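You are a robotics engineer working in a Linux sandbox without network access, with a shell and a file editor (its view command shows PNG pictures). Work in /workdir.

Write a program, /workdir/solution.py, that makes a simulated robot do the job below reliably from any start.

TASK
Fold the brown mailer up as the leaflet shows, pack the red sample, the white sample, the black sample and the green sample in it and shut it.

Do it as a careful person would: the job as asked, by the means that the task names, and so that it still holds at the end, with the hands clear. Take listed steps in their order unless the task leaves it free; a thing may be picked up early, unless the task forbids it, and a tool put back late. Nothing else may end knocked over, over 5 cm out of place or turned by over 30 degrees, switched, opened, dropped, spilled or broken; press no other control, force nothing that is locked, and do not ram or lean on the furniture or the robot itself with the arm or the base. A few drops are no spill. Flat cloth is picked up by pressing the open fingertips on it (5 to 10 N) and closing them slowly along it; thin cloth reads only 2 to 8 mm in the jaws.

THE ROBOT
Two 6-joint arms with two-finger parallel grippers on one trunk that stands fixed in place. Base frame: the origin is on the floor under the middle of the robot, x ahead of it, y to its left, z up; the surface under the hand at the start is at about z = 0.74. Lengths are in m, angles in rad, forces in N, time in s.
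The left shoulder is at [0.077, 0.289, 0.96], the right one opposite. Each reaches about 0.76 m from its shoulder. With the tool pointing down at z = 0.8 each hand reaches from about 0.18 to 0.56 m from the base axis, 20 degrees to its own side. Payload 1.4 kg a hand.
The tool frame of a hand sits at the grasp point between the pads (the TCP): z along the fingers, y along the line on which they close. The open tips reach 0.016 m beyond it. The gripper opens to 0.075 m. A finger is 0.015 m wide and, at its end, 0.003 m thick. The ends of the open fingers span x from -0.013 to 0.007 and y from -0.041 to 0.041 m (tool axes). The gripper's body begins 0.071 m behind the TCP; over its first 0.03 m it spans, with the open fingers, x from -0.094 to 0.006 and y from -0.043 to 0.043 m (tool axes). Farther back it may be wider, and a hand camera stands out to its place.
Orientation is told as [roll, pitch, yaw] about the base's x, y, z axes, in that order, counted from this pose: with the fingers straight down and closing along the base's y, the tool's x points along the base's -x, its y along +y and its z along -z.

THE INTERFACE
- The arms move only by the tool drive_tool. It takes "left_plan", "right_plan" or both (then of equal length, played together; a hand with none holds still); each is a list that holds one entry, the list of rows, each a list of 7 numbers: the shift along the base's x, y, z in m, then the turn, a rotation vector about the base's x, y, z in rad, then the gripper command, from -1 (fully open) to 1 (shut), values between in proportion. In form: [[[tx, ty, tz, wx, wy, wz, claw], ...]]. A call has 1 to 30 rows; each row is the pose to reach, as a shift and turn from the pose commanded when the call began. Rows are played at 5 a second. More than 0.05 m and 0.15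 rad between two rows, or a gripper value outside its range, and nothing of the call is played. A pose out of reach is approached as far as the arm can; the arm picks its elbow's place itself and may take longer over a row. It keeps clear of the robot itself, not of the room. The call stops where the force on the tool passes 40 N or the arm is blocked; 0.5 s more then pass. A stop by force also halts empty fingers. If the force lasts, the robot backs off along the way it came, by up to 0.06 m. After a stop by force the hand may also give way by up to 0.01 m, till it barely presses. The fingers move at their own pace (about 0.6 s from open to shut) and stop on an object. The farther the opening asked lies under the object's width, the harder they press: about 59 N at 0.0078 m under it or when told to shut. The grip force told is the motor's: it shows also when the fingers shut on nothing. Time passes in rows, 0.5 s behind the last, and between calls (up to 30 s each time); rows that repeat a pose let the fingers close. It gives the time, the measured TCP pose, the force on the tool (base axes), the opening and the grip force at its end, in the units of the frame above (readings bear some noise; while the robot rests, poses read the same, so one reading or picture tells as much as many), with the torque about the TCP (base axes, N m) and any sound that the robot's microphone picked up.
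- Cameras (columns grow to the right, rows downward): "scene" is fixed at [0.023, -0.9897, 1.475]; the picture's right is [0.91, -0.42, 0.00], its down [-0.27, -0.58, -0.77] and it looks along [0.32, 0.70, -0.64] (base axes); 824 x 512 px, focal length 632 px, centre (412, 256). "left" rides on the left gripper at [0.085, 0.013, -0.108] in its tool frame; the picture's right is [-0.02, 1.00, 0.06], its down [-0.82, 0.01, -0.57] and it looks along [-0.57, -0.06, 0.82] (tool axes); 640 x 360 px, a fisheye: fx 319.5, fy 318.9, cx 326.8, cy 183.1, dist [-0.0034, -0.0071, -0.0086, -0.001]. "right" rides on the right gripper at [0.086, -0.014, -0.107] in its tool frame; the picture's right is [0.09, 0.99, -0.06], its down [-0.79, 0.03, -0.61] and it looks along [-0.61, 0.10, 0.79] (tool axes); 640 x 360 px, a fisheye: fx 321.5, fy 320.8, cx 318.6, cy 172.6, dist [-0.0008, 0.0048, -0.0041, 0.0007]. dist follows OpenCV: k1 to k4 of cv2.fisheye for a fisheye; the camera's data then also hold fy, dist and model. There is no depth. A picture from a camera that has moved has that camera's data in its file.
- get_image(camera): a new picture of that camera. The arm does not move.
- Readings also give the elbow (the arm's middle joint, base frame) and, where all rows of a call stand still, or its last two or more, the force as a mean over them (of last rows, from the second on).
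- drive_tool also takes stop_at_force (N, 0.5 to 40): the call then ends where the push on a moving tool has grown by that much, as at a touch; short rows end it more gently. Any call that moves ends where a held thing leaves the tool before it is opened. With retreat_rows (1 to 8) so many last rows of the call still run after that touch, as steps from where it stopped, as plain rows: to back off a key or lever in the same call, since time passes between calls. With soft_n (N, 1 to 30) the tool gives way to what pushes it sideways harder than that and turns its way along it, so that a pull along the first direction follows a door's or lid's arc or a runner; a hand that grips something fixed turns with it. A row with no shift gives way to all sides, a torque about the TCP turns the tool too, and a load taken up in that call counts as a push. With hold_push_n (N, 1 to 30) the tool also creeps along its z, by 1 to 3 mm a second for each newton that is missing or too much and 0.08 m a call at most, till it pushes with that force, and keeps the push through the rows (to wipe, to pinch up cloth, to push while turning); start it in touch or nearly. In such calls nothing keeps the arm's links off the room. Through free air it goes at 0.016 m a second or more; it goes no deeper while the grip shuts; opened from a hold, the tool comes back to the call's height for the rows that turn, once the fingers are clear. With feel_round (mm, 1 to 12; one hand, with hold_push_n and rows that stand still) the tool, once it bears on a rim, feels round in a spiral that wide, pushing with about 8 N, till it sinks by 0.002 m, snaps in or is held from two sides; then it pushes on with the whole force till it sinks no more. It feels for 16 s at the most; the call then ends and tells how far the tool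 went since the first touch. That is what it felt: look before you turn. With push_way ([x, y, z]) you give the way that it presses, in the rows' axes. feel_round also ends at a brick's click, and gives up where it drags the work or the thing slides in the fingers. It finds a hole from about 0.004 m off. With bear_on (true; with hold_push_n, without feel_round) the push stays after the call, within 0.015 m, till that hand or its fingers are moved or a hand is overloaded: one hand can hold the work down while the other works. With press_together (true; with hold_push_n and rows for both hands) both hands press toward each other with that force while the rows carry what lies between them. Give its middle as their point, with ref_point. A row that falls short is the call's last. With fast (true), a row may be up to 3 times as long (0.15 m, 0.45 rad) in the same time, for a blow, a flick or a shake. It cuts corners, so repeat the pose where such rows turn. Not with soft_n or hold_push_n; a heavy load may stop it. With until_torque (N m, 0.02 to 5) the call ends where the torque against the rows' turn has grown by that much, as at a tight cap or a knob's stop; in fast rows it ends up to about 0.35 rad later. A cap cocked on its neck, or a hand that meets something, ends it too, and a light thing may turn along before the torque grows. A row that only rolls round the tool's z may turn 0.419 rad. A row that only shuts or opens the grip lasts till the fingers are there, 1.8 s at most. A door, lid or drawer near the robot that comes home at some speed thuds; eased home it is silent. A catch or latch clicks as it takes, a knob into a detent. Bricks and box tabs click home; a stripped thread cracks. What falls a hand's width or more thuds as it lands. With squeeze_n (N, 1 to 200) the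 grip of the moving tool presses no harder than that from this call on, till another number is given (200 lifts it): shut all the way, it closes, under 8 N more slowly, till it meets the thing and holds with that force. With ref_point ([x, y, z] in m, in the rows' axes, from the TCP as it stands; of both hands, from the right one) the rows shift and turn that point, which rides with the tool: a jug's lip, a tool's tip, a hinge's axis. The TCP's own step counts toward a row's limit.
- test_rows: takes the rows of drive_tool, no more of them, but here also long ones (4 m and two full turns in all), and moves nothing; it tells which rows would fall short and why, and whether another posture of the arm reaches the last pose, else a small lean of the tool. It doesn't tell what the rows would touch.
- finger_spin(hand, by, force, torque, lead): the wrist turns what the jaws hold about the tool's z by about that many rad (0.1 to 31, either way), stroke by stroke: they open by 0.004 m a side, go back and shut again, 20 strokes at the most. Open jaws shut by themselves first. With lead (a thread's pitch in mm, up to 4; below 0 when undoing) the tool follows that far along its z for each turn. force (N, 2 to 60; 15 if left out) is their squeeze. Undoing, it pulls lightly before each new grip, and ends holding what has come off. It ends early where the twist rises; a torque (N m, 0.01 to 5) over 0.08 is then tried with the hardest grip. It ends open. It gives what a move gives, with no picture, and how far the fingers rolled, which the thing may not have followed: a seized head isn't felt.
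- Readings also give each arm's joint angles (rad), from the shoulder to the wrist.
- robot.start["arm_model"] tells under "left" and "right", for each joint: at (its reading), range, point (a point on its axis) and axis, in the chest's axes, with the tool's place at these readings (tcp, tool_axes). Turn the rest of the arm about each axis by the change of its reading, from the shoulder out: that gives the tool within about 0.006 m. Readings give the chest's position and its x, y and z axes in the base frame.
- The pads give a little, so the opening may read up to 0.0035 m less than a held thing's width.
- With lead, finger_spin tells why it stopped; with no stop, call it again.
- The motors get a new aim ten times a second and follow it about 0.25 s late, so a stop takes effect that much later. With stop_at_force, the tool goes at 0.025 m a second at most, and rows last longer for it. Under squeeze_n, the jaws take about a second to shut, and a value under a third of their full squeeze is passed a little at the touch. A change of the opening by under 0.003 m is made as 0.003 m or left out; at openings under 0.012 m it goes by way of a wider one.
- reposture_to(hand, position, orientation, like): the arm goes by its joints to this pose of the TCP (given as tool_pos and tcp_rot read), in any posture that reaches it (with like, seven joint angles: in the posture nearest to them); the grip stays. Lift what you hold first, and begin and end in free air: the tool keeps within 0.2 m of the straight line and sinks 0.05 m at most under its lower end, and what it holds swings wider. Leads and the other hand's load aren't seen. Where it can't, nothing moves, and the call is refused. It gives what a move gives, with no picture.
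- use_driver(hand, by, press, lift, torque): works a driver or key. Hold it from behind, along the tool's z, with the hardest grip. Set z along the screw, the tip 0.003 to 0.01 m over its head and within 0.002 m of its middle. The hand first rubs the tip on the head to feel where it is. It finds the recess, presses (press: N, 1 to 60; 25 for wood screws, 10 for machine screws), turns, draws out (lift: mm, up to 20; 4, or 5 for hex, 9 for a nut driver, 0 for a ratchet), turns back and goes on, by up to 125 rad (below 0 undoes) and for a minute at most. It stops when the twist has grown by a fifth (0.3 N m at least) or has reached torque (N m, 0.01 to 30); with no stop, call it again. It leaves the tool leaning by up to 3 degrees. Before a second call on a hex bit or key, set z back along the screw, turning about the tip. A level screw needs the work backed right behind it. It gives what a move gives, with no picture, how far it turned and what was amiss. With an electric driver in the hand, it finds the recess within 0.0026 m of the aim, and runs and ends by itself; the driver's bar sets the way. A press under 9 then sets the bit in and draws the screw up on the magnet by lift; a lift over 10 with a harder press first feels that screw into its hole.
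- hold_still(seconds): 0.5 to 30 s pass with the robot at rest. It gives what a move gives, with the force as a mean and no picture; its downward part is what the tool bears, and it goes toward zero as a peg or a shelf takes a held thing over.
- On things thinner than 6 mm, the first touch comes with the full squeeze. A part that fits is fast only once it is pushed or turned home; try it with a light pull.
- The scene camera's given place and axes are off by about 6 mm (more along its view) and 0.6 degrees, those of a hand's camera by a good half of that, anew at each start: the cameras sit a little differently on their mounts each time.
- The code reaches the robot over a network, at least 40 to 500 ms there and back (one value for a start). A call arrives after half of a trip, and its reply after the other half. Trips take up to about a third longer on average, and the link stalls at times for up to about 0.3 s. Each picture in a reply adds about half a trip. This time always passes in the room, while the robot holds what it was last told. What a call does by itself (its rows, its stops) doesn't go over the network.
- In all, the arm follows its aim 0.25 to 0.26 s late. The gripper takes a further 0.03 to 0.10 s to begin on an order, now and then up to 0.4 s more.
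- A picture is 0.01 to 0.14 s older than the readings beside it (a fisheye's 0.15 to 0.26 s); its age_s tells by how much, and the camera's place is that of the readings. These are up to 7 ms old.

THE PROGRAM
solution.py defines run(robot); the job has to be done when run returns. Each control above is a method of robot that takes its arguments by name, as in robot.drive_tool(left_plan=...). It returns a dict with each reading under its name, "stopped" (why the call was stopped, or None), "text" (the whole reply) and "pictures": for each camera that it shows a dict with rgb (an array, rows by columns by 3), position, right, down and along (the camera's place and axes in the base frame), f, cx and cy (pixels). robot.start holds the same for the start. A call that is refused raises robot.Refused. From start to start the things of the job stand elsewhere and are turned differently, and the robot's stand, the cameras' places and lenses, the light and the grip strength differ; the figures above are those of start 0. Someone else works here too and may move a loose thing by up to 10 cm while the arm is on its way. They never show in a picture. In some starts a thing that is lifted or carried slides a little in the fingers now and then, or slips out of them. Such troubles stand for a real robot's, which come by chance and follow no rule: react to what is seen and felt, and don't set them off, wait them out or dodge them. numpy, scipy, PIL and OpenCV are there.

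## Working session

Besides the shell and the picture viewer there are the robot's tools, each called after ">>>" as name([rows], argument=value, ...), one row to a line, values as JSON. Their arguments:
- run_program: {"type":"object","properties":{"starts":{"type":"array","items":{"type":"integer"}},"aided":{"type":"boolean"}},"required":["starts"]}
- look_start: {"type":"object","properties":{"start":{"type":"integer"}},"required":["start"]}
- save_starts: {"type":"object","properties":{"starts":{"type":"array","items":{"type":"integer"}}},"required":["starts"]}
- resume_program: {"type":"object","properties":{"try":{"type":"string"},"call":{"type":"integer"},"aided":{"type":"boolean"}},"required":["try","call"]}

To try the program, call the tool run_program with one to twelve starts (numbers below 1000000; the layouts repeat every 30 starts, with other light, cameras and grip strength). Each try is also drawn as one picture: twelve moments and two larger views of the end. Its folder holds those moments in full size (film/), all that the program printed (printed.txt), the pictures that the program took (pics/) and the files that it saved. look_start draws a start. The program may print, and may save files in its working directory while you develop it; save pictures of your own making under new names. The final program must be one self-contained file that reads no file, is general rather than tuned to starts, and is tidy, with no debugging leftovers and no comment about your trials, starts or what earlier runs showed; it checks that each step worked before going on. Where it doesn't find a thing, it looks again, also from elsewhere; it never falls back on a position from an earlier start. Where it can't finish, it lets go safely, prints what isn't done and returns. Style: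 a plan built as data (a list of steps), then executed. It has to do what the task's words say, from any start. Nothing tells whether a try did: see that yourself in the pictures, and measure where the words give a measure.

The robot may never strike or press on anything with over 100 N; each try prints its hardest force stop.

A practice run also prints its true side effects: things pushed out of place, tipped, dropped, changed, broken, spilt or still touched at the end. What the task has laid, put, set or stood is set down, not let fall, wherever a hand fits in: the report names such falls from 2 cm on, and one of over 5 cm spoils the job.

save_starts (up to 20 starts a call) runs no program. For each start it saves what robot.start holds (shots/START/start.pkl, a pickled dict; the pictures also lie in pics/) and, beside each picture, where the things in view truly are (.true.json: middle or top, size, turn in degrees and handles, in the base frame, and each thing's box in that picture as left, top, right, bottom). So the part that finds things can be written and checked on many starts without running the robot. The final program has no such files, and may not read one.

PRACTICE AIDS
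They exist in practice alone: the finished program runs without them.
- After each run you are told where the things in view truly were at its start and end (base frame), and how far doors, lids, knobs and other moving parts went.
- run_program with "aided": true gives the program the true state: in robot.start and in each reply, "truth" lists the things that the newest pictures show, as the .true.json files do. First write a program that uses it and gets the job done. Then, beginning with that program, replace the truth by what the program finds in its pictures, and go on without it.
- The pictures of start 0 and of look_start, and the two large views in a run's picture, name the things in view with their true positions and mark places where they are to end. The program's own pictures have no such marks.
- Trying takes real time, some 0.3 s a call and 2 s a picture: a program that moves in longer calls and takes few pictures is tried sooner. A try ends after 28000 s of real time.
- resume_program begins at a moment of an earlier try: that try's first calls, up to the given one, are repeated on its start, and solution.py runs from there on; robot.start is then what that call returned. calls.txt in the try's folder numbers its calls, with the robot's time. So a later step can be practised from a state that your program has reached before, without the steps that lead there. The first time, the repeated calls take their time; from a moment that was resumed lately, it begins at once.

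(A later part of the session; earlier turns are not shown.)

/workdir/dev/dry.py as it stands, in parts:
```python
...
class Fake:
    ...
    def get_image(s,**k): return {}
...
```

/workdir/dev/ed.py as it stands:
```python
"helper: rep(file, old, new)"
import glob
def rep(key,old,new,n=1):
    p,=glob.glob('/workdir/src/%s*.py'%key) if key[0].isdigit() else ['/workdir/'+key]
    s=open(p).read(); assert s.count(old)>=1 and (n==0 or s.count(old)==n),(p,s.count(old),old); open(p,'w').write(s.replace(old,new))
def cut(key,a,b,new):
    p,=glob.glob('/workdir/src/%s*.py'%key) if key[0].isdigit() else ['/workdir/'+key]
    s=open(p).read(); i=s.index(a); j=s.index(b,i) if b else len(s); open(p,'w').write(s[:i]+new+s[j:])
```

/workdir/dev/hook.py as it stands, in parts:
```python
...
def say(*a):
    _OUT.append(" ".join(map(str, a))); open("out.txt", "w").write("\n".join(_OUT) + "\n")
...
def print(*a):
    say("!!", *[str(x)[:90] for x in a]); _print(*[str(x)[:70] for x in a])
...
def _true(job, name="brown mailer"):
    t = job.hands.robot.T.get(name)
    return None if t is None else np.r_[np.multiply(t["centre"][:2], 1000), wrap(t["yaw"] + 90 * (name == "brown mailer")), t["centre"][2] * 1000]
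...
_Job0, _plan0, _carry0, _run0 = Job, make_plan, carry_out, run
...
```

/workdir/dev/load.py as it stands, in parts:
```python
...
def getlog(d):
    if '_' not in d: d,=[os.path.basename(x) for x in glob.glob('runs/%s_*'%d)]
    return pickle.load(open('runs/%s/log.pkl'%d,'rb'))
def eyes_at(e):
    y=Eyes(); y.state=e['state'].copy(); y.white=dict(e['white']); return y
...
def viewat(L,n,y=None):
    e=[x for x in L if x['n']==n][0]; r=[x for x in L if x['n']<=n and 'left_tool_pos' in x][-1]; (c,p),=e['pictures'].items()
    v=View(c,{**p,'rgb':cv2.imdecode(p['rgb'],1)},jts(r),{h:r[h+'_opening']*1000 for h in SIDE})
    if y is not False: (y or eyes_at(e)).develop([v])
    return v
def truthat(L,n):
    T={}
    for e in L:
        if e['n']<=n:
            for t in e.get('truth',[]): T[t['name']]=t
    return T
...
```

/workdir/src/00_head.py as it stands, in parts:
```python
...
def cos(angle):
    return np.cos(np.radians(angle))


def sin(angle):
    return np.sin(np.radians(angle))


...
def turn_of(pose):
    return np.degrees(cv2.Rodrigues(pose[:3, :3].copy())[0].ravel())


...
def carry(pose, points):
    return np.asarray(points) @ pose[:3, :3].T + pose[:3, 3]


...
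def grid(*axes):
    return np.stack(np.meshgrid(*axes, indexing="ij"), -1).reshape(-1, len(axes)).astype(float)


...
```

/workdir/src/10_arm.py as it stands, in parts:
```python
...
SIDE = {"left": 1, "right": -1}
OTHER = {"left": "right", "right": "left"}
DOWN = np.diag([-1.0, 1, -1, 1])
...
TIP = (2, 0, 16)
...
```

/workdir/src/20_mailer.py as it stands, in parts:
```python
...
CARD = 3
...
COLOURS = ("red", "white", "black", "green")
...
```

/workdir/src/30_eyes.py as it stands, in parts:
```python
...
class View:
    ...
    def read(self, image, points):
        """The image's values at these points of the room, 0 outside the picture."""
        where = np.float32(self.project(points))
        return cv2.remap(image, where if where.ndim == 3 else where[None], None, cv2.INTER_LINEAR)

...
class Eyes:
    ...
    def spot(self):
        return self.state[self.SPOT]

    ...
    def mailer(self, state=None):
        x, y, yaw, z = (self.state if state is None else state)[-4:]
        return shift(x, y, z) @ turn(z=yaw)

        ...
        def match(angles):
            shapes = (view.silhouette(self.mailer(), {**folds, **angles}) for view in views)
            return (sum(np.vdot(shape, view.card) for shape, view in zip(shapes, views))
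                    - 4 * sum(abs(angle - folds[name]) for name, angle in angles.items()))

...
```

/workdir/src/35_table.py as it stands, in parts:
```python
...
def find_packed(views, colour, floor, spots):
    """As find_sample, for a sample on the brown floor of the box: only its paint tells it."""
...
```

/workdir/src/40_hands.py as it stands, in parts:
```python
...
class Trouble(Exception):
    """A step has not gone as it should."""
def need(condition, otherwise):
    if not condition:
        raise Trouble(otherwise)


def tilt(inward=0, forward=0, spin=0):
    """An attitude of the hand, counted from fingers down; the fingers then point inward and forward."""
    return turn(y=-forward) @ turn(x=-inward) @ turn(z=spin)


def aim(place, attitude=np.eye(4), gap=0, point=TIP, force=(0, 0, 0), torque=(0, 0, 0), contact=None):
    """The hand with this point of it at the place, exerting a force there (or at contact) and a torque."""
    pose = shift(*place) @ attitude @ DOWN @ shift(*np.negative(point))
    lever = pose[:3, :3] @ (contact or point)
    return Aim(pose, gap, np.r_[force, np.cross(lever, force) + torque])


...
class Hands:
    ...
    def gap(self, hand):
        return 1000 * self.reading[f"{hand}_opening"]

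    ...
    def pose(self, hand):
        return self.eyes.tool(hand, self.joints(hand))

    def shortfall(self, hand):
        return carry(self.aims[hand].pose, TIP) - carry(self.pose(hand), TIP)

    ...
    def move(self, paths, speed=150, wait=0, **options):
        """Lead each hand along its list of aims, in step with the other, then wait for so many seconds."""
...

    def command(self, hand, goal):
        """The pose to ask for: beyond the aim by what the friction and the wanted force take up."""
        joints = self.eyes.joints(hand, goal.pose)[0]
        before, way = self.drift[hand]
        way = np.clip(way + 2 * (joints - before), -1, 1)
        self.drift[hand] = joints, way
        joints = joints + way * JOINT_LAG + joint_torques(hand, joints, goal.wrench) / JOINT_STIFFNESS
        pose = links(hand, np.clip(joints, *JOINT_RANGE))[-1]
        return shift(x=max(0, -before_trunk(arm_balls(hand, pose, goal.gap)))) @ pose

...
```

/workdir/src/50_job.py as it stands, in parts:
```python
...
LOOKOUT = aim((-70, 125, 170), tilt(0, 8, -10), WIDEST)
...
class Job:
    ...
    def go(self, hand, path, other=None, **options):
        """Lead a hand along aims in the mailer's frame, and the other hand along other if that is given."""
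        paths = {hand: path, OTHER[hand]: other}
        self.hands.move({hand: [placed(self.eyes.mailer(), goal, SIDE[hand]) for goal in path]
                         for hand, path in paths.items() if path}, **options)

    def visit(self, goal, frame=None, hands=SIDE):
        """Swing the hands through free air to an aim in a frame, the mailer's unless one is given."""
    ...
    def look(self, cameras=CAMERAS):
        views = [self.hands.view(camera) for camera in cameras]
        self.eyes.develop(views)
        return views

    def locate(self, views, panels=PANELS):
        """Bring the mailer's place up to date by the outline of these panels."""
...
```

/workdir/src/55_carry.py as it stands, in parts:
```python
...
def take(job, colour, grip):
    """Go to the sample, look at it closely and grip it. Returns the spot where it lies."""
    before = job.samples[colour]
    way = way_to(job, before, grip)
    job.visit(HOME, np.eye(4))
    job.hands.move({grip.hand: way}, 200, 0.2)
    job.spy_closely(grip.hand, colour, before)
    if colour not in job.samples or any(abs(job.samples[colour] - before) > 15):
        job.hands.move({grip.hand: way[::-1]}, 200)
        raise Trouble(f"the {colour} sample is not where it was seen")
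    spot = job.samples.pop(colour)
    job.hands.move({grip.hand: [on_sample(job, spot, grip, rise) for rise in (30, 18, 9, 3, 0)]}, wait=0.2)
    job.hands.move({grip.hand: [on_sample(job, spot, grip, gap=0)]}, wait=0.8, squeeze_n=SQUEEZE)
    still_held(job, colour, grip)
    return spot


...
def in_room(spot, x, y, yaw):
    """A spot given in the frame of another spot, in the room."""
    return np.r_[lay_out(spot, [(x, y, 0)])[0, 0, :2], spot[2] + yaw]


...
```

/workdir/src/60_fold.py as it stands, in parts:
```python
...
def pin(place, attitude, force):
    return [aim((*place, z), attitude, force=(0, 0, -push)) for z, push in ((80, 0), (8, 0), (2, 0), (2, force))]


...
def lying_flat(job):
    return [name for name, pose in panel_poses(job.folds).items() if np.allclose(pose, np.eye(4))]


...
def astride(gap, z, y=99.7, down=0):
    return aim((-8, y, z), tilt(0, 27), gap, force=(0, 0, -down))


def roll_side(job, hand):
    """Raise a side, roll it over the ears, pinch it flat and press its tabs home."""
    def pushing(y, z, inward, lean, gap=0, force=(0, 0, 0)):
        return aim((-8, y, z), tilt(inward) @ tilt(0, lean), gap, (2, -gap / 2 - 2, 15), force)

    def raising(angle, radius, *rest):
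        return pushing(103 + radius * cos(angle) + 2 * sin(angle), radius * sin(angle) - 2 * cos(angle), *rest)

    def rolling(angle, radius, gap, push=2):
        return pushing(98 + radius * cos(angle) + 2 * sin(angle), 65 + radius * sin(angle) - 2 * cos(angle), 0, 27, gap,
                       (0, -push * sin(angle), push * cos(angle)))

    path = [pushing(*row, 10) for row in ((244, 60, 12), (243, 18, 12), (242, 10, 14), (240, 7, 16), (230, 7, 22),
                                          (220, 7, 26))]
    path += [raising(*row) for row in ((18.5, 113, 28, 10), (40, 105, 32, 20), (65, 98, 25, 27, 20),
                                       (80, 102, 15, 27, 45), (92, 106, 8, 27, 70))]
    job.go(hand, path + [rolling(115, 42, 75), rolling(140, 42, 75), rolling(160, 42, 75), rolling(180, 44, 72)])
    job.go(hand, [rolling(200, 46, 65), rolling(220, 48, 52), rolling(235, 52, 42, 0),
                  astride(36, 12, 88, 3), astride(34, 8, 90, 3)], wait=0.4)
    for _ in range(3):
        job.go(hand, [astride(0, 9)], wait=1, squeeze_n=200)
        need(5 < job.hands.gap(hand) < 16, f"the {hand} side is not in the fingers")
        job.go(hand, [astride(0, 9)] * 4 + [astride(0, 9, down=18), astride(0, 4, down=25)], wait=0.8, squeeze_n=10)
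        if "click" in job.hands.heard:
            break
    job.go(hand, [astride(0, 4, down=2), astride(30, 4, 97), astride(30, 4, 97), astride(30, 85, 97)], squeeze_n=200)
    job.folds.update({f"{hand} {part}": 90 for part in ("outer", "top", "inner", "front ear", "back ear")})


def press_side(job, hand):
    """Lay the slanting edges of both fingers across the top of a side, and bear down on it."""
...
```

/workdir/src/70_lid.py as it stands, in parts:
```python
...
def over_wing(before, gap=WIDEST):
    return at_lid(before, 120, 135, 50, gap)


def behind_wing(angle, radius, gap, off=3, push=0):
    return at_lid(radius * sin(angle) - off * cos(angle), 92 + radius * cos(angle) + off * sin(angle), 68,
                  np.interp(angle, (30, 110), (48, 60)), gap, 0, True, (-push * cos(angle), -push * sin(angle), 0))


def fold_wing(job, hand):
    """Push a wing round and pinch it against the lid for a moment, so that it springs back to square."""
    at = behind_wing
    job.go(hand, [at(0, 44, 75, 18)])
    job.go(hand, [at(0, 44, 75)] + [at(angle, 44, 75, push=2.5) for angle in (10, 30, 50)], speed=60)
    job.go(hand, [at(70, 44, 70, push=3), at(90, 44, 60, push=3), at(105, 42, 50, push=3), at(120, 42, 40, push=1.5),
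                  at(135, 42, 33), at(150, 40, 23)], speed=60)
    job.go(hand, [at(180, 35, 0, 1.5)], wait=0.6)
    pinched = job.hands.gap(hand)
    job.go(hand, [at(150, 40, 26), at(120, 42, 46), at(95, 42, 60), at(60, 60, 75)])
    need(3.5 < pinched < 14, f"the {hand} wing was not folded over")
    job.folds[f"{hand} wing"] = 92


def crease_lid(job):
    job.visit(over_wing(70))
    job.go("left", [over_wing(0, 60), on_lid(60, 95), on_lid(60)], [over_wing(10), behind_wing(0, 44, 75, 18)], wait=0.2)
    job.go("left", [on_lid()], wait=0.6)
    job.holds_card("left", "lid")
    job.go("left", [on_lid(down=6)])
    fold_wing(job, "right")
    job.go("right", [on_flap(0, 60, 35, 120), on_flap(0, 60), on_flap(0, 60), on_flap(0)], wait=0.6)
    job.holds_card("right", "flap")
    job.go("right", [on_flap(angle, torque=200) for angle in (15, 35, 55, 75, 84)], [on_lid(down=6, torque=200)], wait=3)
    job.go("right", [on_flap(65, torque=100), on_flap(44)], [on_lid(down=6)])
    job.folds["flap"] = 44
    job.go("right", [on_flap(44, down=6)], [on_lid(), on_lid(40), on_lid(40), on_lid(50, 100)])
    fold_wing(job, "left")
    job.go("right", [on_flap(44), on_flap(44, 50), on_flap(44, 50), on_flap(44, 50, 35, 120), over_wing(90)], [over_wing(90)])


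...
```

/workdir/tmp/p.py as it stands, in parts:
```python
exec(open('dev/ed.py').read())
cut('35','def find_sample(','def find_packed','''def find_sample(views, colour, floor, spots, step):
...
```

```bash
cd /workdir && cat > /tmp/e.py <<'EOF'
exec(open('dev/ed.py').read())
rep('70','''    job.go(hand, [at(0, 44, 75, 18)])
''','''    job.go(hand, [over_wing(0), over_wing(-57), at(0, 44, 75, 18)])
''')
rep('70',', [over_wing(10), behind_wing(0, 44, 75, 18)], wait=0.2)',', wait=0.2)')
cut('60','    job.go(hand, [rolling(200','    job.go(hand, [astride(0, 4, down=2)','''    job.go(hand, [rolling(200, 46, 65), rolling(220, 48, 52), rolling(235, 52, 42, 0),
                  astride(36, 12, 88, 3), astride(34, 10, 90, 3)], wait=0.4)
    for _ in range(4):
        job.hands.make_up_height(hand)
        job.go(hand, [astride(0, 9)], wait=1)
        need(5 < job.hands.gap(hand) < 16, f"the {hand} side is not in the fingers")
        job.go(hand, [astride(0, 9)] * 4 + [astride(0, 9, down=18), astride(0, 4, down=25)], wait=0.8, squeeze_n=10)
        if "click" in job.hands.heard:
            break
        job.go(hand, [astride(0, 4), *[astride(22, 4, 95)] * 2, astride(22, 11, 95)], wait=0.4, squeeze_n=200)
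    else:
        raise Trouble(f"the tabs of the {hand} side have not clicked home")
''')
rep('40','''    def command(self''','''    def make_up_height(self, hand):
        """Press or lift a little more till the hand, which rubs on something, is at the height of its aim."""
        for _ in range(4):
            goal, low = self.aims[hand], self.shortfall(hand)[2]
            if abs(low) > 2:
                self.move({hand: [goal._replace(wrench=goal.wrench + np.eye(6)[2] * np.clip(low / 2.5, -2, 3))]}, wait=0.2)

    def command(self''')
EOF
python /tmp/e.py; dev/tr 064_start15 99 106; dev/tr 064_start1 118 160 | grep -v "let_go\|visit"; cat > tmp/fine2.py <<'EOF'

_go0 = _Job0.go
def _go(job, hand, path, other=None, **k):
    if len(path) < 19 or other: return _go0(job, hand, path, other, **k)
    for a, b in ((0, 4), (4, 6), (6, 9), (9, 10), (10, 11), (11, 12), (12, 13)):
        _go0(job, hand, path[a:b], **k); job.hands.robot.get_image(camera=hand)
    raise _Halt
_Job0.go = _go
EOF
dev/build from=064_start15:99 last=7 tmp/fine2.py
```

```text
100 visit R -1,-31,62 g0  |
101 visit R -71,-123,171 g75  |
102 pin_blank L -3,35,-4 g0 F1,0,24  |
105 fold_ear R -89,-173,30 g0  |
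106 fold_ear R -72,-171,11 g0  |

121 pin_blank L -2,35,-5 g0 F0,0,26  |
124 fold_ear R -91,-171,29 g0  |
125 fold_ear L -2,35,-4 g0 F2,-1,22 R -90,-171,12 g0  |
126 fold_ear L -2,35,-4 g0 F1,1,25 R -92,-92,76 g0  |
139 pin_blank L -2,35,-3 g0 F-1,-3,21  |
142 fold_ear L -3,31,-3 g0 F0,1,24 R -91,-173,29 g0  | M(392,72,739,2,0) rfe5
143 fold_ear R -89,-172,12 g0  |
144 fold_ear R -90,-90,78 g0  |
157 pin_blank L 0,35,-3 g0 F0,-1,24  |
160 fold_ear L -1,32,-3 g0 F0,0,24 R -91,-173,29 g0  | rfe21
resume runs/064_start15 99 step 7
```

>>> resume_program(try="064_start15", call=99, aided=true)

```text
start 15: the program ran to its end; ended at 205 s after 22 calls; force stops 0; side effects: sample box is still touched; sample box left back ear is still touched; picture: runs/065_start15/film.png
truly, at the start (base frame, m): brown mailer middle [0.282, -0.006, 0.75], turned -98.0 degrees; red sample middle [0.395, -0.234, 0.757], turned 172.0 degrees; brown mailer inside top [0.286, -0.006, 0.751], turned -98.0 degrees; white sample middle [0.403, -0.384, 0.757], turned -145.0 degrees; black sample middle [0.498, 0.257, 0.757], turned -149.0 degrees; green sample middle [0.252, 0.331, 0.757], turned 80.0 degrees; brown mailer right back ear middle [0.358, -0.146, 0.75], turned to 0.0 degrees (shut 90.0, open 0.0); brown mailer right outer wall middle [0.264, -0.139, 0.75], turned to 0.0 degrees (shut 90.0, open 0.0); brown mailer left outer wall middle [0.301, 0.128, 0.75], turned to 0.0 degrees (shut 90.0, open 0.0); brown mailer right wall top middle [0.26, -0.174, 0.75], turned to 0.0 degrees (shut 90.0, open 0.0); brown mailer left wall top middle [0.305, 0.163, 0.75], turned to 0.0 degrees (shut 90.0, open 0.0); brown mailer right inner wall middle [0.255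, -0.208, 0.75], turned to 0.0 degrees (shut 90.0, open 0.0); brown mailer left back ear middle [0.393, 0.109, 0.75], turned to 0.0 degrees (shut 90.0, open 0.0); brown mailer left inner wall middle [0.31, 0.197, 0.75], turned to 0.0 degrees (shut 90.0, open 0.0); brown mailer left front ear middle [0.206, 0.134, 0.75], turned to -0.0 degrees (shut 90.0, open 0.0); brown mailer back wall middle [0.377, -0.019, 0.75], turned to -0.0 degrees (shut 90.0, open 0.0)
truly, at the end (base frame, m): brown mailer middle [0.37, -0.002, 0.75], turned -94.0 degrees; red sample middle [0.298, -0.386, 0.757], turned -151.0 degrees; brown mailer inside top [0.374, -0.002, 0.751], turned -94.0 degrees; white sample middle [0.403, -0.384, 0.757], turned -145.0 degrees; black sample middle [0.498, 0.257, 0.757], turned -149.0 degrees; green sample middle [0.252, 0.331, 0.757], turned 80.0 degrees; brown mailer right front ear middle [0.268, -0.125, 0.75], turned to 0.0 degrees (shut 90.0, open 0.0); brown mailer right outer wall middle [0.361, -0.137, 0.75], turned to -0.0 degrees (shut 90.0, open 0.0); brown mailer right wall top middle [0.359, -0.172, 0.75], turned to 0.1 degrees (shut 90.0, open 0.0); brown mailer left outer wall middle [0.378, 0.133, 0.75], turned to 0.0 degrees (shut 90.0, open 0.0); brown mailer back wall middle [0.465, -0.008, 0.75], turned to 0.0 degrees (shut 90.0, open 0.0); brown mailer front wall middle [0.275, 0.004, 0.75], turned to 0.0 degrees (shut 90.0, open 0.0); brown mailer right inner wall middle [0.357, -0.206, 0.75], turned to -0.0 degrees (shut 90.0, open 0.0); brown mailer left back ear middle [0.47, 0.092, 0.778], turned to 89.5 degrees (shut 90.0, open 0.0); brown mailer left front ear middle [0.282, 0.104, 0.778], turned to 89.6 degrees (shut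 90.0, open 0.0); brown mailer left wall top middle [0.381, 0.167, 0.751], turned to 15.2 degrees (shut 90.0, open 0.0)
truly, parts that move: brown mailer right back ear turns from 90 (shut) to 0 (open) degrees: 0 at the start, 0 to 0 on the way, 0 at the end; brown mailer right outer wall turns from 90 (shut) to 0 (open) degrees: 0 at the start, 0 to 0 on the way, -0 at the end; brown mailer left outer wall turns from 90 (shut) to 0 (open) degrees: 0 at the start, 0 to 0 on the way, 0 at the end; brown mailer right wall top turns from 90 (shut) to 0 (open) degrees: 0 at the start, 0 to 0.1 on the way, 0.1 at the end; brown mailer left wall top turns from 90 (shut) to 0 (open) degrees: 0 at the start, 0 to 39.5 on the way, 15.2 at the end; brown mailer right inner wall turns from 90 (shut) to 0 (open) degrees: 0 at the start, 0 to 0 on the way, -0 at the end; brown mailer left back ear turns from 90 (shut) to 0 (open) degrees: 0 at the start, 0 to 90.5 on the way, 89.5 at the end; brown mailer left inner wall turns from 90 (shut) to 0 (open) degrees: 0 at the start, 0 to 22.1 on the way, 5.7 at the end
```

```bash
cd /workdir && dev/tr 065 99 130; dev/pics 065 107-121
```

```text
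 M(370,-2,750,-4,0) red(298,-386,757,-151,0) whi(403,-384,757,-145,0) bla(498,257,757,-149,0) gre(252,331,757,80,0) lfe90 lbe90
102 _thaw L -69,126,170 g75 R -6,-38,-6 g0 F0,4,20  |
103 visit R 0,-31,61 g0  |
104 visit R -70,-124,171 g75  | lI6 lT15
105 _go L -5,35,-4 g0 F0,-2,23 R -70,-124,171 g75  |
108 _go R -65,-170,1 g0  |
110 _go R -65,-170,0 g0 F-2,0,5  |
112 _go R -56,-133,2 g0  |
114 _go  |
116 _go R -56,-130,6 g0  |
118 _go R -64,-127,10 g0  |
120 _go R -78,-128,15 g0  |
```

View /workdir/tmp/a.png

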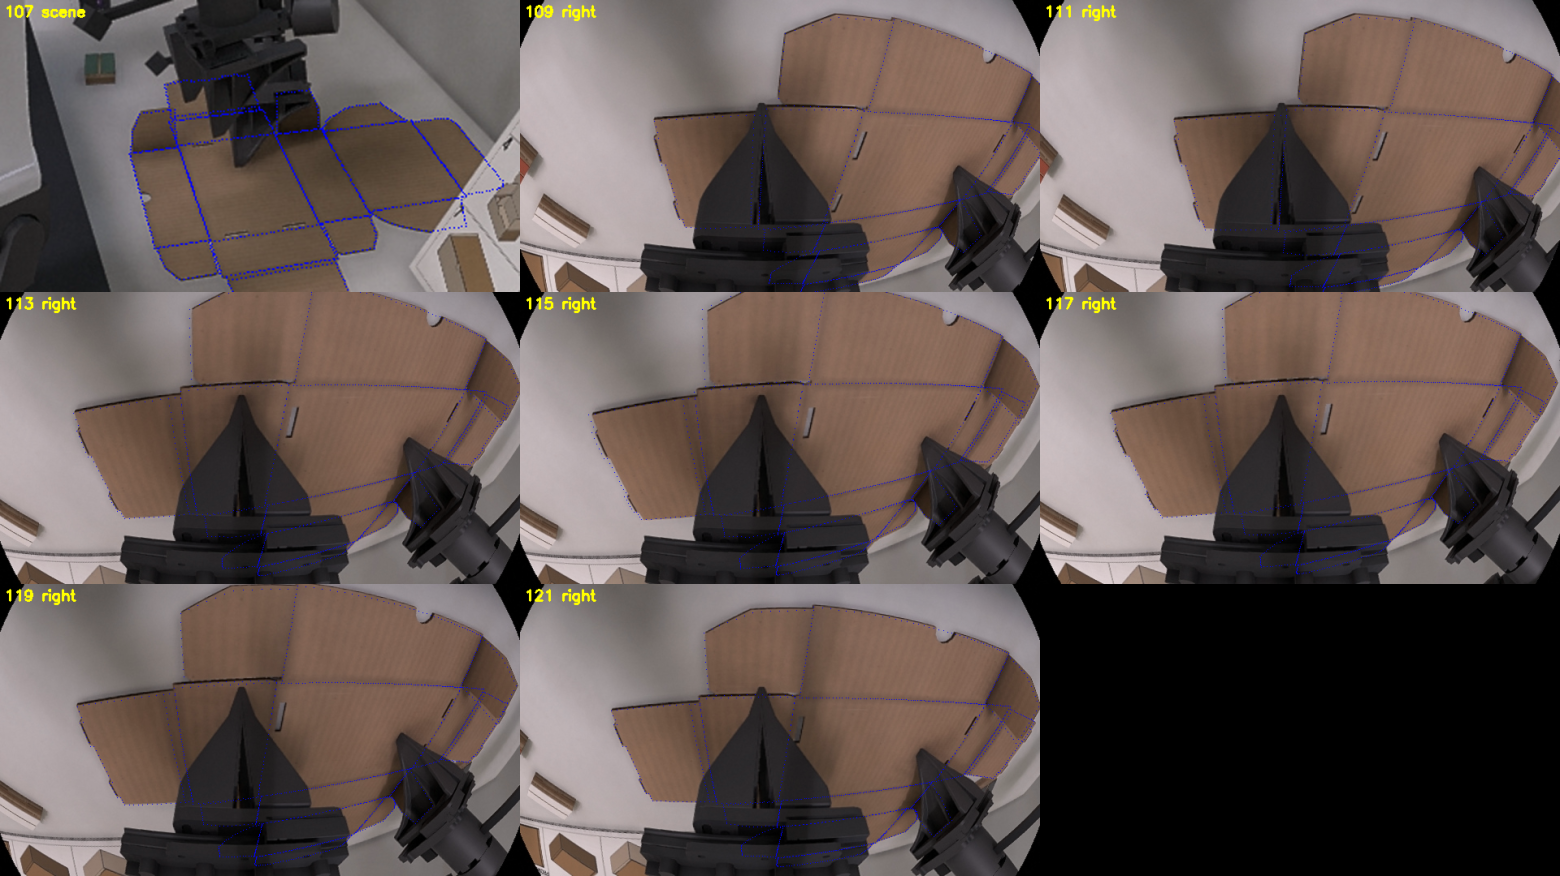

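```bash
cd /workdir && sed -i 's/(11, 12), (12, 13))/(11, 12), (12, 13), (13, 14), (14, 15), (15, 16), (16, 17))/' tmp/fine2.py && dev/build from=064_start1:118 last=7 tmp/fine2.py
```

```text
resume runs/064_start1 118 step 7
```

>>> resume_program(try="064_start1", call=118, aided=true)

```text
start 1: the program ran to its end; ended at 254 s after 30 calls; force stops 0; side effects: sample box is still touched; picture: runs/066_start1/film.png
truly, at the start (base frame, m): brown mailer middle [0.304, 0.044, 0.739], turned -83.0 degrees; red sample middle [0.472, -0.157, 0.746], turned 152.0 degrees; brown mailer inside top [0.308, 0.044, 0.74], turned -83.0 degrees; white sample middle [0.412, -0.257, 0.746], turned 75.0 degrees; black sample middle [0.478, 0.32, 0.746], turned 55.0 degrees; green sample middle [0.326, 0.365, 0.746], turned -145.0 degrees; brown mailer left outer wall middle [0.288, 0.178, 0.739], turned to 0.0 degrees (shut 90.0, open 0.0); brown mailer left wall top middle [0.284, 0.212, 0.739], turned to 0.0 degrees (shut 90.0, open 0.0); brown mailer left inner wall middle [0.28, 0.246, 0.739], turned to 0.0 degrees (shut 90.0, open 0.0); brown mailer left back ear middle [0.383, 0.182, 0.739], turned to 0.0 degrees (shut 90.0, open 0.0); brown mailer right front ear middle [0.225, -0.095, 0.739], turned to -0.0 degrees (shut 90.0, open 0.0); brown mailer right outer wall middle [0.32, -0.09, 0.739], turned to 0.0 degrees (shut 90.0, open 0.0); brown mailer left front ear middle [0.195, 0.16, 0.739], turned to -0.0 degrees (shut 90.0, open 0.0); brown mailer front wall middle [0.209, 0.033, 0.739], turned to 0.0 degrees (shut 90.0, open 0.0); brown mailer right wall top middle [0.324, -0.125, 0.739], turned to 0.0 degrees (shut 90.0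, open 0.0); brown mailer back wall middle [0.399, 0.055, 0.739], turned to -0.0 degrees (shut 90.0, open 0.0)
truly, at the end (base frame, m): brown mailer middle [0.392, 0.068, 0.739], turned -88.0 degrees; red sample middle [0.485, -0.272, 0.746], turned 152.0 degrees; brown mailer inside top [0.396, 0.069, 0.74], turned -88.0 degrees; white sample middle [0.397, -0.328, 0.746], turned 75.0 degrees; black sample middle [0.49, 0.373, 0.746], turned 56.0 degrees; green sample middle [0.253, 0.375, 0.746], turned -104.0 degrees; brown mailer right front ear middle [0.303, -0.064, 0.739], turned to 0.0 degrees (shut 90.0, open 0.0); brown mailer right outer wall middle [0.397, -0.067, 0.739], turned to 0.0 degrees (shut 90.0, open 0.0); brown mailer left outer wall middle [0.386, 0.203, 0.739], turned to 0.0 degrees (shut 90.0, open 0.0); brown mailer back wall middle [0.487, 0.072, 0.739], turned to 0.0 degrees (shut 90.0, open 0.0); brown mailer front wall middle [0.297, 0.064, 0.739], turned to 0.0 degrees (shut 90.0, open 0.0); brown mailer right wall top middle [0.399, -0.101, 0.739], turned to -0.1 degrees (shut 90.0, open 0.0); brown mailer left back ear middle [0.482, 0.172, 0.767], turned to 89.8 degrees (shut 90.0, open 0.0); brown mailer left front ear middle [0.293, 0.164, 0.767], turned to 90.0 degrees (shut 90.0, open 0.0); brown mailer right inner wall middle [0.4, -0.136, 0.739], turned to 0.1 degrees (shut 90.0, open 0.0); brown mailer left wall top middle [0.385, 0.238, 0.74], turned to 16.4 degrees (shut 90.0, open 0.0)
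truly, parts that move: brown mailer left outer wall turns from 90 (shut) to 0 (open) degrees: 0 at the start, 0 to 0 on the way, 0 at the end; brown mailer left wall top turns from 90 (shut) to 0 (open) degrees: 0 at the start, 0 to 41.6 on the way, 16.4 at the end; brown mailer left inner wall turns from 90 (shut) to 0 (open) degrees: 0 at the start, 0 to 22.9 on the way, 6.2 at the end; brown mailer left back ear turns from 90 (shut) to 0 (open) degrees: 0 at the start, 0 to 90.7 on the way, 89.8 at the end; brown mailer right front ear turns from 90 (shut) to 0 (open) degrees: -0 at the start, -0 to 14 on the way, 0 at the end; brown mailer right outer wall turns from 90 (shut) to 0 (open) degrees: 0 at the start, 0 to 0 on the way, 0 at the end; brown mailer left front ear turns from 90 (shut) to 0 (open) degrees: -0 at the start, -0 to 90.5 on the way, 90 at the end; brown mailer front wall turns from 90 (shut) to 0 (open) degrees: 0 at the start, 0 to 0 on the way, 0 at the end
```

```bash
cd /workdir && dev/tr 066 124 150; dev/tr 064_start1 223 231; dev/tr 064_start9 41 44 w; cat > tmp/c6.py <<'EOF'
exec(open('/workdir/dev/load.py').read())
from multiprocessing import Pool
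def work(d):
    L=getlog(d); out=[]
    for line in open(f'runs/{d}/out.txt'):
        m=re.match(r'#(\d+) \S+ (1[1-5]) ',line)
        if not m: continue
        n=int(m[1]); ns=[e['n'] for e in L if e['n']<=n and 'scene' in e['pictures']]
        n=ns[-4] if 'start6' in d and '064' in d and m[2]=='12' else ns[-1]
        y=eyes_at([e for e in L if e['n']>=n][:2][-1]); V=[viewat(L,k,y) for k in (n-2,n-1)]; T=truthat(L,n)
        spots = np.array([in_room(y.spot, *spot) for spot in grid(range(-42, 43, 12), range(-72, 73, 12), range(0, 180, 30))])
        for c in COLOURS:
            t=np.multiply(T[c+' sample']['centre'][:2],1000); ins=norm(t-y.spot[:2])<90
            sp,mm=find_packed(V,c,y.table+CARD,spots); out.append((d,n,c,ins,mm,norm(sp[:2]-t)))
    return out
R=sum(Pool(4).map(work,[os.path.basename(x) for r in sys.argv[1].split(',') for x in glob.glob('runs/%s_*'%r)]),[])
for c in COLOURS:
    for ins in (1,0): X=np.array([r[4:] for r in R if r[2]==c and r[3]==ins]); print(c,ins,len(X),np.int32(100*np.percentile(X[:,0],(0,10,50,90,100))),'err %.0f'%X[:,1].max()*ins)
print([(r[0],r[1],r[2],round(float(r[4]),2)) for r in R if r[3] and r[4]<.45][:12])
EOF
python tmp/c6.py 059,064
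```

```text
124 _go L -1,34,-3 g0 F0,-2,22  |
127 _go R -89,-171,0 g0  |
129 _go R -89,-171,-2 g0 F1,-2,9  |
131 _go R -89,-157,-2 g0 F-1,-6,3  | M(392,68,739,2,0)
133 _go L -1,35,-3 g0 F0,-1,24 R -89,-156,-1 g0 F0,-7,0  |
135 _go  |
137 _go R -89,-156,6 g0 F-2,-7,1  | rfe7
139 _go R -89,-155,13 g0 F-2,-8,1  | rfe14
141 _go L -1,35,-3 g0 F0,0,21 R -82,-130,22 g0  | rfe0
143 _go R -80,-119,26 g0  |
145 _go R -81,-116,30 g0  |
147 _go R -82,-112,33 g0  |

223 berth_box L -9,100,31 g9 R -72,-123,169 g74  | B89
224 berth_box R -66,-52,169 g74  | M(390,1,740,0,0)
225 berth_box L -10,101,34 g40  |
226 start_afr  |
227 let_go L -10,101,34 g70  |
228 let_go L -61,100,132 g70  |
229 let_go R -80,-54,247 g74  |
230 visit L -70,127,170 g74  |
231 visit R -72,-127,169 g74  |

41 visit L 580,58,145 g75  |
42 visit L 583,51,144 g75  |
43 visit R 506,-116,129 g58 F-5,-2,-2  |
44 visit L 272,269,193 g75 R 259,-268,185 g73  |multiprocessing.pool.RemoteTraceback: 
"""
Traceback (most recent call last):
  File "/workdir/tmp/c6.py", line 10, in work
    y=eyes_at([e for e in L if e['n']>=n][:2][-1]); V=[viewat(L,k,y) for k in (n-2,n-1)]; T=truthat(L,n)
                                                       ~~~~~~^^^^^^^
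  File "<string>", line 29, in viewat
ValueError: not enough values to unpack (expected 1, got 0)
"""

The above exception was the direct cause of the following exception:

Traceback (most recent call last):
  File "/workdir/tmp/c6.py", line 16, in <module>
    R=sum(Pool(4).map(work,[os.path.basename(x) for r in sys.argv[1].split(',') for x in glob.glob('runs/%s_*'%r)]),[])
          ~~~~~~~~~~~^^^^^^^^^^^^^^^^^^^^^^^^^^^^^^^^^^^^^^^^^^^^^^^^^^^^^^^^^^^^^^^^^^^^^^^^^^^^^^^^^^^^^^^^^^^^^^
ValueError: not enough values to unpack (expected 1, got 0)
```

```bash
cd /workdir && cat > tmp/x3.py <<'EOF'

def fold_ear(job, hand, end):
    job.visit(LOOKOUT, hands=[hand]); job.go(OTHER[hand], pin((-55, 20), tilt(25), 24)); r = job.hands.robot
    for inward, follow, push, lean, spin, gap in VARS:
        job.locate(job.look([hand, "scene"]), lying_flat(job))
        def at(angle, radius, push=0, down=0, rise=0):
            return aim((-90, 100 + radius * cos(angle), -1.5 + radius * sin(angle) + rise), tilt(inward - follow * angle, lean, spin), gap, (2, gap / 2 if gap else -3, 16), (0, -push * cos(angle), -down - push * sin(angle)))
        z = lambda: carry(inv(job.eyes.mailer()) @ job.hands.pose(hand), (2, (gap / 2 if gap else -3) * SIDE[hand], 16))[2]
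        job.go(hand, [at(0, 67, rise=h) for h in (25, 10, 3)] + [at(0, 66, down=2)] * 2); z0 = z()
        job.go(hand, [at(0, 60, push, 2.5)] * 3); z1 = z(); att = turn_of(inv(job.eyes.mailer()) @ job.hands.pose(hand) @ DOWN)
        job.go(hand, [at(0, 60, push, 1), at(2, 60, push), at(7, 60, push), at(12, 60, push)]); o = []
        for k in range(4):
            r.get_image(camera=hand); a = r.T[f"brown mailer {hand} front ear"]["now"]; o.append("%.0f:%.1f" % (a, z() - z0 - 59.7 * sin(a)))
            if a < 2: break
            job.go(hand, [at(12, 60, push)], wait=2)
        say((inward, follow, push, lean, spin, gap), att, "z0 %.1f z1 %.1f" % (z0, z1), *o, np.int32(_true(job)[:3]))
        job.go(hand, [at(12, 75), at(20, 80, rise=40)])
    raise _Halt
VARS = [(5, .5, 6, 0, 0, 0), (5, 0, 6, 0, 0, 0), (0, 0, 6, 0, 0, 0), (10, 0, 6, 0, 0, 0), (3, -.5, 6, 0, 0, 0), (5, 0, 8, 0, 0, 0), (5, 0, 6, 4, 0, 0), (5, 0, 6, -4, 0, 0), (5, 0, 6, 0, 8, 0), (5, 0, 6, 0, -8, 0), (5, 0, 4, 0, 0, 0), (6, .3, 5, 0, 0, 50), (6, .3, 5, 0, 0, 75)]
EOF
dev/build from=064_start1:118 last=7 tmp/x3.py; sed -i "s/^        n=ns\[-4\].*/        n=[k for k in ns if [e for e in L if e['n']==k-1][0]['pictures'] and abs([e for e in L if e['n']<k and 'left_tool_pos' in e][-1]['left_tool_pos'][1]-.125)<.04][-1]/" tmp/c6.py; python tmp/c6.py 059,064 2>&1 | tail -12
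```

```text
resume runs/064_start1 118 step 7
The above exception was the direct cause of the following exception:

Traceback (most recent call last):
  File "/workdir/tmp/c6.py", line 16, in <module>
    R=sum(Pool(4).map(work,[os.path.basename(x) for r in sys.argv[1].split(',') for x in glob.glob('runs/%s_*'%r)]),[])
          ~~~~~~~~~~~^^^^^^^^^^^^^^^^^^^^^^^^^^^^^^^^^^^^^^^^^^^^^^^^^^^^^^^^^^^^^^^^^^^^^^^^^^^^^^^^^^^^^^^^^^^^^^
IndexError: list index out of range
```

>>> resume_program(try="064_start1", call=118, aided=true)

```text
start 1: the program ran to its end; ended at 469 s after 174 calls; force stops 0; side effects: sample box is still touched; picture: runs/067_start1/film.png
truly, at the start (base frame, m): brown mailer middle [0.304, 0.044, 0.739], turned -83.0 degrees; red sample middle [0.472, -0.157, 0.746], turned 152.0 degrees; brown mailer inside top [0.308, 0.044, 0.74], turned -83.0 degrees; white sample middle [0.412, -0.257, 0.746], turned 75.0 degrees; black sample middle [0.478, 0.32, 0.746], turned 55.0 degrees; green sample middle [0.326, 0.365, 0.746], turned -145.0 degrees; brown mailer left outer wall middle [0.288, 0.178, 0.739], turned to 0.0 degrees (shut 90.0, open 0.0); brown mailer left wall top middle [0.284, 0.212, 0.739], turned to 0.0 degrees (shut 90.0, open 0.0); brown mailer left inner wall middle [0.28, 0.246, 0.739], turned to 0.0 degrees (shut 90.0, open 0.0); brown mailer left back ear middle [0.383, 0.182, 0.739], turned to 0.0 degrees (shut 90.0, open 0.0); brown mailer right front ear middle [0.225, -0.095, 0.739], turned to -0.0 degrees (shut 90.0, open 0.0); brown mailer right outer wall middle [0.32, -0.09, 0.739], turned to 0.0 degrees (shut 90.0, open 0.0); brown mailer left front ear middle [0.195, 0.16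, 0.739], turned to -0.0 degrees (shut 90.0, open 0.0); brown mailer front wall middle [0.209, 0.033, 0.739], turned to 0.0 degrees (shut 90.0, open 0.0); brown mailer right wall top middle [0.324, -0.125, 0.739], turned to 0.0 degrees (shut 90.0, open 0.0); brown mailer back wall middle [0.399, 0.055, 0.739], turned to -0.0 degrees (shut 90.0, open 0.0)
truly, at the end (base frame, m): brown mailer middle [0.392, 0.072, 0.739], turned -88.0 degrees; red sample middle [0.485, -0.272, 0.746], turned 152.0 degrees; brown mailer inside top [0.396, 0.072, 0.74], turned -88.0 degrees; white sample middle [0.397, -0.328, 0.746], turned 75.0 degrees; black sample middle [0.49, 0.373, 0.746], turned 56.0 degrees; green sample middle [0.253, 0.375, 0.746], turned -104.0 degrees; brown mailer front wall middle [0.297, 0.069, 0.739], turned to 0.0 degrees (shut 90.0, open 0.0); brown mailer right front ear middle [0.303, -0.06, 0.739], turned to 0.0 degrees (shut 90.0, open 0.0); brown mailer left front ear middle [0.295, 0.169, 0.767], turned to 89.8 degrees (shut 90.0, open 0.0); brown mailer right outer wall middle [0.397, -0.063, 0.739], turned to 0.0 degrees (shut 90.0, open 0.0); brown mailer left outer wall middle [0.388, 0.207, 0.739], turned to 0.1 degrees (shut 90.0, open 0.0); brown mailer right wall top middle [0.398, -0.098, 0.739], turned to -0.1 degrees (shut 90.0, open 0.0); brown mailer right inner wall middle [0.399, -0.132, 0.739], turned to 0.1 degrees (shut 90.0, open 0.0); brown mailer back wall middle [0.488, 0.075, 0.739], turned to -0.0 degrees (shut 90.0, open 0.0); brown mailer left wall top middle [0.387, 0.241, 0.74], turned to 16.4 degrees (shut 90.0, open 0.0); brown mailer left back ear middle [0.483, 0.175, 0.767], turned to 89.7 degrees (shut 90.0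, open 0.0)
truly, parts that move: brown mailer left outer wall turns from 90 (shut) to 0 (open) degrees: 0 at the start, 0 to 0.1 on the way, 0.1 at the end; brown mailer left wall top turns from 90 (shut) to 0 (open) degrees: 0 at the start, 0 to 16.5 on the way, 16.4 at the end; brown mailer left inner wall turns from 90 (shut) to 0 (open) degrees: 0 at the start, 0 to 6.2 on the way, 6.2 at the end; brown mailer left back ear turns from 90 (shut) to 0 (open) degrees: 0 at the start, 0 to 89.9 on the way, 89.7 at the end; brown mailer right front ear turns from 90 (shut) to 0 (open) degrees: -0 at the start, -0 to 11.4 on the way, 0 at the end; brown mailer right outer wall turns from 90 (shut) to 0 (open) degrees: 0 at the start, 0 to 0 on the way, 0 at the end; brown mailer left front ear turns from 90 (shut) to 0 (open) degrees: -0 at the start, -0 to 90.1 on the way, 89.8 at the end; brown mailer front wall turns from 90 (shut) to 0 (open) degrees: 0 at the start, 0 to 0 on the way, 0 at the end
```

```bash
cd /workdir && dev/o 067 all
```

```text
15:09
== 067_start1
(5, 0.5, 6, 0, 0, 0) [ 6.7 -0.  -0.2] z0 -1.9 z1 -1.1 11:0.6 11:0.7 11:0.7 11:0.7 [392  67   3]
(5, 0, 6, 0, 0, 0) [ 6.7 -0.1 -0.1] z0 -2.1 z1 -0.7 0:13.2 [392  68   3]
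(0, 0, 6, 0, 0, 0) [ 1.3 -0.1 -0.2] z0 -2.5 z1 -1.5 10:1.0 10:0.9 10:0.9 10:0.9 [392  68   2]
(10, 0, 6, 0, 0, 0) [11.8  0.1 -0.1] z0 -1.5 z1 -1.1 9:1.2 9:1.1 9:1.1 9:1.1 [392  69   2]
(3, -0.5, 6, 0, 0, 0) [ 4.4 -0.5 -0.1] z0 -2.2 z1 -1.5 9:1.3 9:1.2 9:1.2 9:1.1 [392  69   2]
(5, 0, 8, 0, 0, 0) [ 6.7 -0.2 -0.3] z0 -2.1 z1 -0.8 8:1.7 8:1.6 8:1.6 9:1.6 [392  69   2]
(5, 0, 6, 4, 0, 0) [ 6.6 -4.   0.2] z0 -1.8 z1 -0.7 10:1.6 10:1.3 10:1.3 10:1.3 [392  70   2]
(5, 0, 6, -4, 0, 0) [ 6.3  3.9 -0.3] z0 -1.4 z1 -0.8 10:1.0 10:0.8 10:0.8 10:0.8 [392  70   2]
(5, 0, 6, 0, 8, 0) [ 6.3  0.3 -8.1] z0 -2.0 z1 -1.3 10:1.1 10:0.9 10:0.9 10:1.0 [392  70   2]
(5, 0, 6, 0, -8, 0) [ 6.2 -0.3  7.8] z0 -1.9 z1 -1.2 9:0.8 9:0.7 9:0.7 9:0.7 [392  71   2]
(5, 0, 4, 0, 0, 0) [ 5.9 -0.4  0. ] z0 -1.8 z1 -0.9 0:14.3 [392  71   2]
(6, 0.3, 5, 0, 0, 50) [ 7.3 -0.1  0.1] z0 -1.9 z1 -1.0 11:0.7 11:0.6 11:0.6 11:0.6 [392  71   2]
(6, 0.3, 5, 0, 0, 75) [ 6.9 -0.  -0.2] z0 -1.8 z1 -1.2 10:0.7 10:0.5 10:0.5 10:0.5 [392  72   2]
halt
real 348s cpu 3s
```

```bash
cd /workdir && python - <<'EOF'
s=open('tmp/x3.py').read()
s=s.replace("for inward, follow, push, lean, spin, gap in VARS:","for inward, follow, push, seq in VARS:\n        lean = spin = gap = 0")
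s=s.replace("job.go(hand, [at(0, 60, push, 2.5)] * 3); z1 = z();","z1 = []\n        for p, d in seq: job.go(hand, [at(0, 60, p, d)] * 2); z1.append('%.1f/%.0f' % (z() - z0, -carry(inv(job.eyes.mailer()) @ job.hands.pose(hand), TIP)[1] - 160))\n        pass;")
s=s.replace("for k in range(4):","for k in range(1):").replace("            job.go(hand, [at(12, 60, push)], wait=2)\n","")
s=s.replace('''say((inward, follow, push, lean, spin, gap), att, "z0 %.1f z1 %.1f" % (z0, z1), *o,''','''say(inward, follow, push, seq, "z0 %.1f" % z0, *z1, *o,''')
s=s[:s.index('VARS = ')]+'''A, B, C, D = [(6, 2.5)], [(5, 2.5), (2, 6), (6, 6)], [(4, 5), (6, 5)], [(3, 3), (7, 8)]
VARS = [(i, .3, 6, q) for q in (A, B, C, D) for i in (5, 5, 2, 0)]
'''
open('tmp/x3.py','w').write(s)
s=open('tmp/c6.py').read()
import re
s=re.sub(r"        n=\[k for k in ns.*",r"        n=[k for k in ns if [e for e in L if e['n']==k-2][0]['pictures'] and [e for e in L if e['n']<k and 'left_tool_pos' in e][-1]['left_tool_pos'][1]<.18][-1]",s).replace("e['n']<=n and 'scene'","30<e['n']<=n and 'scene'")
open('tmp/c6.py','w').write(s)
EOF
dev/build from=064_start1:118 last=7 tmp/x3.py; python tmp/c6.py 059,064 2>&1 | tail -9
```

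```text
resume runs/064_start1 118 step 7
  File "/workdir/tmp/c6.py", line 16, in <module>
    R=sum(Pool(4).map(work,[os.path.basename(x) for r in sys.argv[1].split(',') for x in glob.glob('runs/%s_*'%r)]),[])
          ~~~~~~~~~~~^^^^^^^^^^^^^^^^^^^^^^^^^^^^^^^^^^^^^^^^^^^^^^^^^^^^^^^^^^^^^^^^^^^^^^^^^^^^^^^^^^^^^^^^^^^^^^
    return self._map_async(func, iterable, mapstar, chunksize).get()
           ~~~~~~~~~~~~~~~~~~~~~~~~~~~~~~~~~~~~~~~~~~~~~~~~~~~~~~~^^
    raise self._value
ValueError: not enough values to unpack (expected 1, got 0)
```

>>> resume_program(try="064_start1", call=118, aided=true)

```text
start 1: the program ran to its end; ended at 369 s after 134 calls; force stops 0; side effects: sample box is still touched; picture: runs/068_start1/film.png
truly, at the start (base frame, m): brown mailer middle [0.304, 0.044, 0.739], turned -83.0 degrees; red sample middle [0.472, -0.157, 0.746], turned 152.0 degrees; brown mailer inside top [0.308, 0.044, 0.74], turned -83.0 degrees; white sample middle [0.412, -0.257, 0.746], turned 75.0 degrees; black sample middle [0.478, 0.32, 0.746], turned 55.0 degrees; green sample middle [0.326, 0.365, 0.746], turned -145.0 degrees; brown mailer left outer wall middle [0.288, 0.178, 0.739], turned to 0.0 degrees (shut 90.0, open 0.0); brown mailer left wall top middle [0.284, 0.212, 0.739], turned to 0.0 degrees (shut 90.0, open 0.0); brown mailer left inner wall middle [0.28, 0.246, 0.739], turned to 0.0 degrees (shut 90.0, open 0.0); brown mailer left back ear middle [0.383, 0.182, 0.739], turned to 0.0 degrees (shut 90.0, open 0.0); brown mailer right front ear middle [0.225, -0.095, 0.739], turned to -0.0 degrees (shut 90.0, open 0.0); brown mailer right outer wall middle [0.32, -0.09, 0.739], turned to 0.0 degrees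 (shut 90.0, open 0.0); brown mailer left front ear middle [0.195, 0.16, 0.739], turned to -0.0 degrees (shut 90.0, open 0.0); brown mailer front wall middle [0.209, 0.033, 0.739], turned to 0.0 degrees (shut 90.0, open 0.0); brown mailer right wall top middle [0.324, -0.125, 0.739], turned to 0.0 degrees (shut 90.0, open 0.0); brown mailer back wall middle [0.399, 0.055, 0.739], turned to -0.0 degrees (shut 90.0, open 0.0)
truly, at the end (base frame, m): brown mailer middle [0.392, 0.071, 0.739], turned -88.0 degrees; red sample middle [0.485, -0.272, 0.746], turned 152.0 degrees; brown mailer inside top [0.396, 0.071, 0.74], turned -88.0 degrees; white sample middle [0.397, -0.328, 0.746], turned 75.0 degrees; black sample middle [0.49, 0.373, 0.746], turned 56.0 degrees; green sample middle [0.253, 0.375, 0.746], turned -104.0 degrees; brown mailer front wall middle [0.297, 0.067, 0.739], turned to 0.0 degrees (shut 90.0, open 0.0); brown mailer left front ear middle [0.294, 0.167, 0.767], turned to 89.8 degrees (shut 90.0, open 0.0); brown mailer right front ear middle [0.303, -0.061, 0.739], turned to -0.0 degrees (shut 90.0, open 0.0); brown mailer left outer wall middle [0.387, 0.206, 0.739], turned to 0.1 degrees (shut 90.0, open 0.0); brown mailer right wall top middle [0.399, -0.099, 0.739], turned to -0.1 degrees (shut 90.0, open 0.0); brown mailer right inner wall middle [0.4, -0.133, 0.739], turned to 0.1 degrees (shut 90.0, open 0.0); brown mailer right outer wall middle [0.397, -0.064, 0.739], turned to 0.0 degrees (shut 90.0, open 0.0); brown mailer left wall top middle [0.386, 0.24, 0.74], turned to 16.4 degrees (shut 90.0, open 0.0); brown mailer back wall middle [0.488, 0.074, 0.739], turned to -0.0 degrees (shut 90.0, open 0.0); brown mailer left back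 ear middle [0.483, 0.174, 0.767], turned to 89.7 degrees (shut 90.0, open 0.0)
truly, parts that move: brown mailer left outer wall turns from 90 (shut) to 0 (open) degrees: 0 at the start, 0 to 0.1 on the way, 0.1 at the end; brown mailer left wall top turns from 90 (shut) to 0 (open) degrees: 0 at the start, 0 to 16.5 on the way, 16.4 at the end; brown mailer left inner wall turns from 90 (shut) to 0 (open) degrees: 0 at the start, 0 to 6.2 on the way, 6.2 at the end; brown mailer left back ear turns from 90 (shut) to 0 (open) degrees: 0 at the start, 0 to 89.9 on the way, 89.7 at the end; brown mailer right front ear turns from 90 (shut) to 0 (open) degrees: -0 at the start, -0 to 11.2 on the way, -0 at the end; brown mailer right outer wall turns from 90 (shut) to 0 (open) degrees: 0 at the start, 0 to 0 on the way, 0 at the end; brown mailer left front ear turns from 90 (shut) to 0 (open) degrees: -0 at the start, -0 to 90.1 on the way, 89.8 at the end; brown mailer front wall turns from 90 (shut) to 0 (open) degrees: 0 at the start, 0 to 0 on the way, 0 at the end
```

```bash
cd /workdir && dev/o 068 all
```

```text
15:14
== 068_start1
5 0.3 6 [(6, 2.5)] z0 -1.8 0.5/-2 9:0.9 [392  67   3]
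5 0.3 6 [(6, 2.5)] z0 -2.1 1.6/-2 9:1.0 [392  67   3]
2 0.3 6 [(6, 2.5)] z0 -2.2 0.5/-2 11:0.8 [392  68   3]
0 0.3 6 [(6, 2.5)] z0 -2.4 0.8/-2 11:0.8 [392  68   3]
5 0.3 6 [(5, 2.5), (2, 6), (6, 6)] z0 -2.0 1.2/-2 0.1/-0 0.5/-2 9:0.7 [392  68   2]
5 0.3 6 [(5, 2.5), (2, 6), (6, 6)] z0 -2.1 1.4/-2 0.2/-1 0.5/-2 9:0.7 [392  69   2]
2 0.3 6 [(5, 2.5), (2, 6), (6, 6)] z0 -2.0 0.3/-2 -0.1/-1 0.2/-2 8:0.6 [392  70   2]
0 0.3 6 [(5, 2.5), (2, 6), (6, 6)] z0 -2.3 0.8/-2 -0.1/-1 0.2/-2 10:1.0 [392  70   2]
5 0.3 6 [(4, 5), (6, 5)] z0 -2.2 0.6/-1 0.6/-2 8:1.4 [392  70   2]
5 0.3 6 [(4, 5), (6, 5)] z0 -1.9 0.3/3 0.2/-2 8:0.8 [392  70   2]
2 0.3 6 [(4, 5), (6, 5)] z0 -2.2 0.6/3 0.3/-2 8:0.9 [392  71   2]
0 0.3 6 [(4, 5), (6, 5)] z0 -2.2 0.2/3 0.3/-1 11:0.1 [392  71   2]
5 0.3 6 [(3, 3), (7, 8)] z0 -2.1 0.5/-1 0.3/-2 8:0.9 [392  71   2]
5 0.3 6 [(3, 3), (7, 8)] z0 -1.9 0.7/-1 0.2/-2 8:1.2 [392  71   2]
2 0.3 6 [(3, 3), (7, 8)] z0 -2.1 0.4/1 0.3/-2 9:0.7 [392  71   2]
0 0.3 6 [(3, 3), (7, 8)] z0 -2.4 0.4/-1 0.5/-2 10:-0.0 [392  71   2]
halt
real 247s cpu 3s
```

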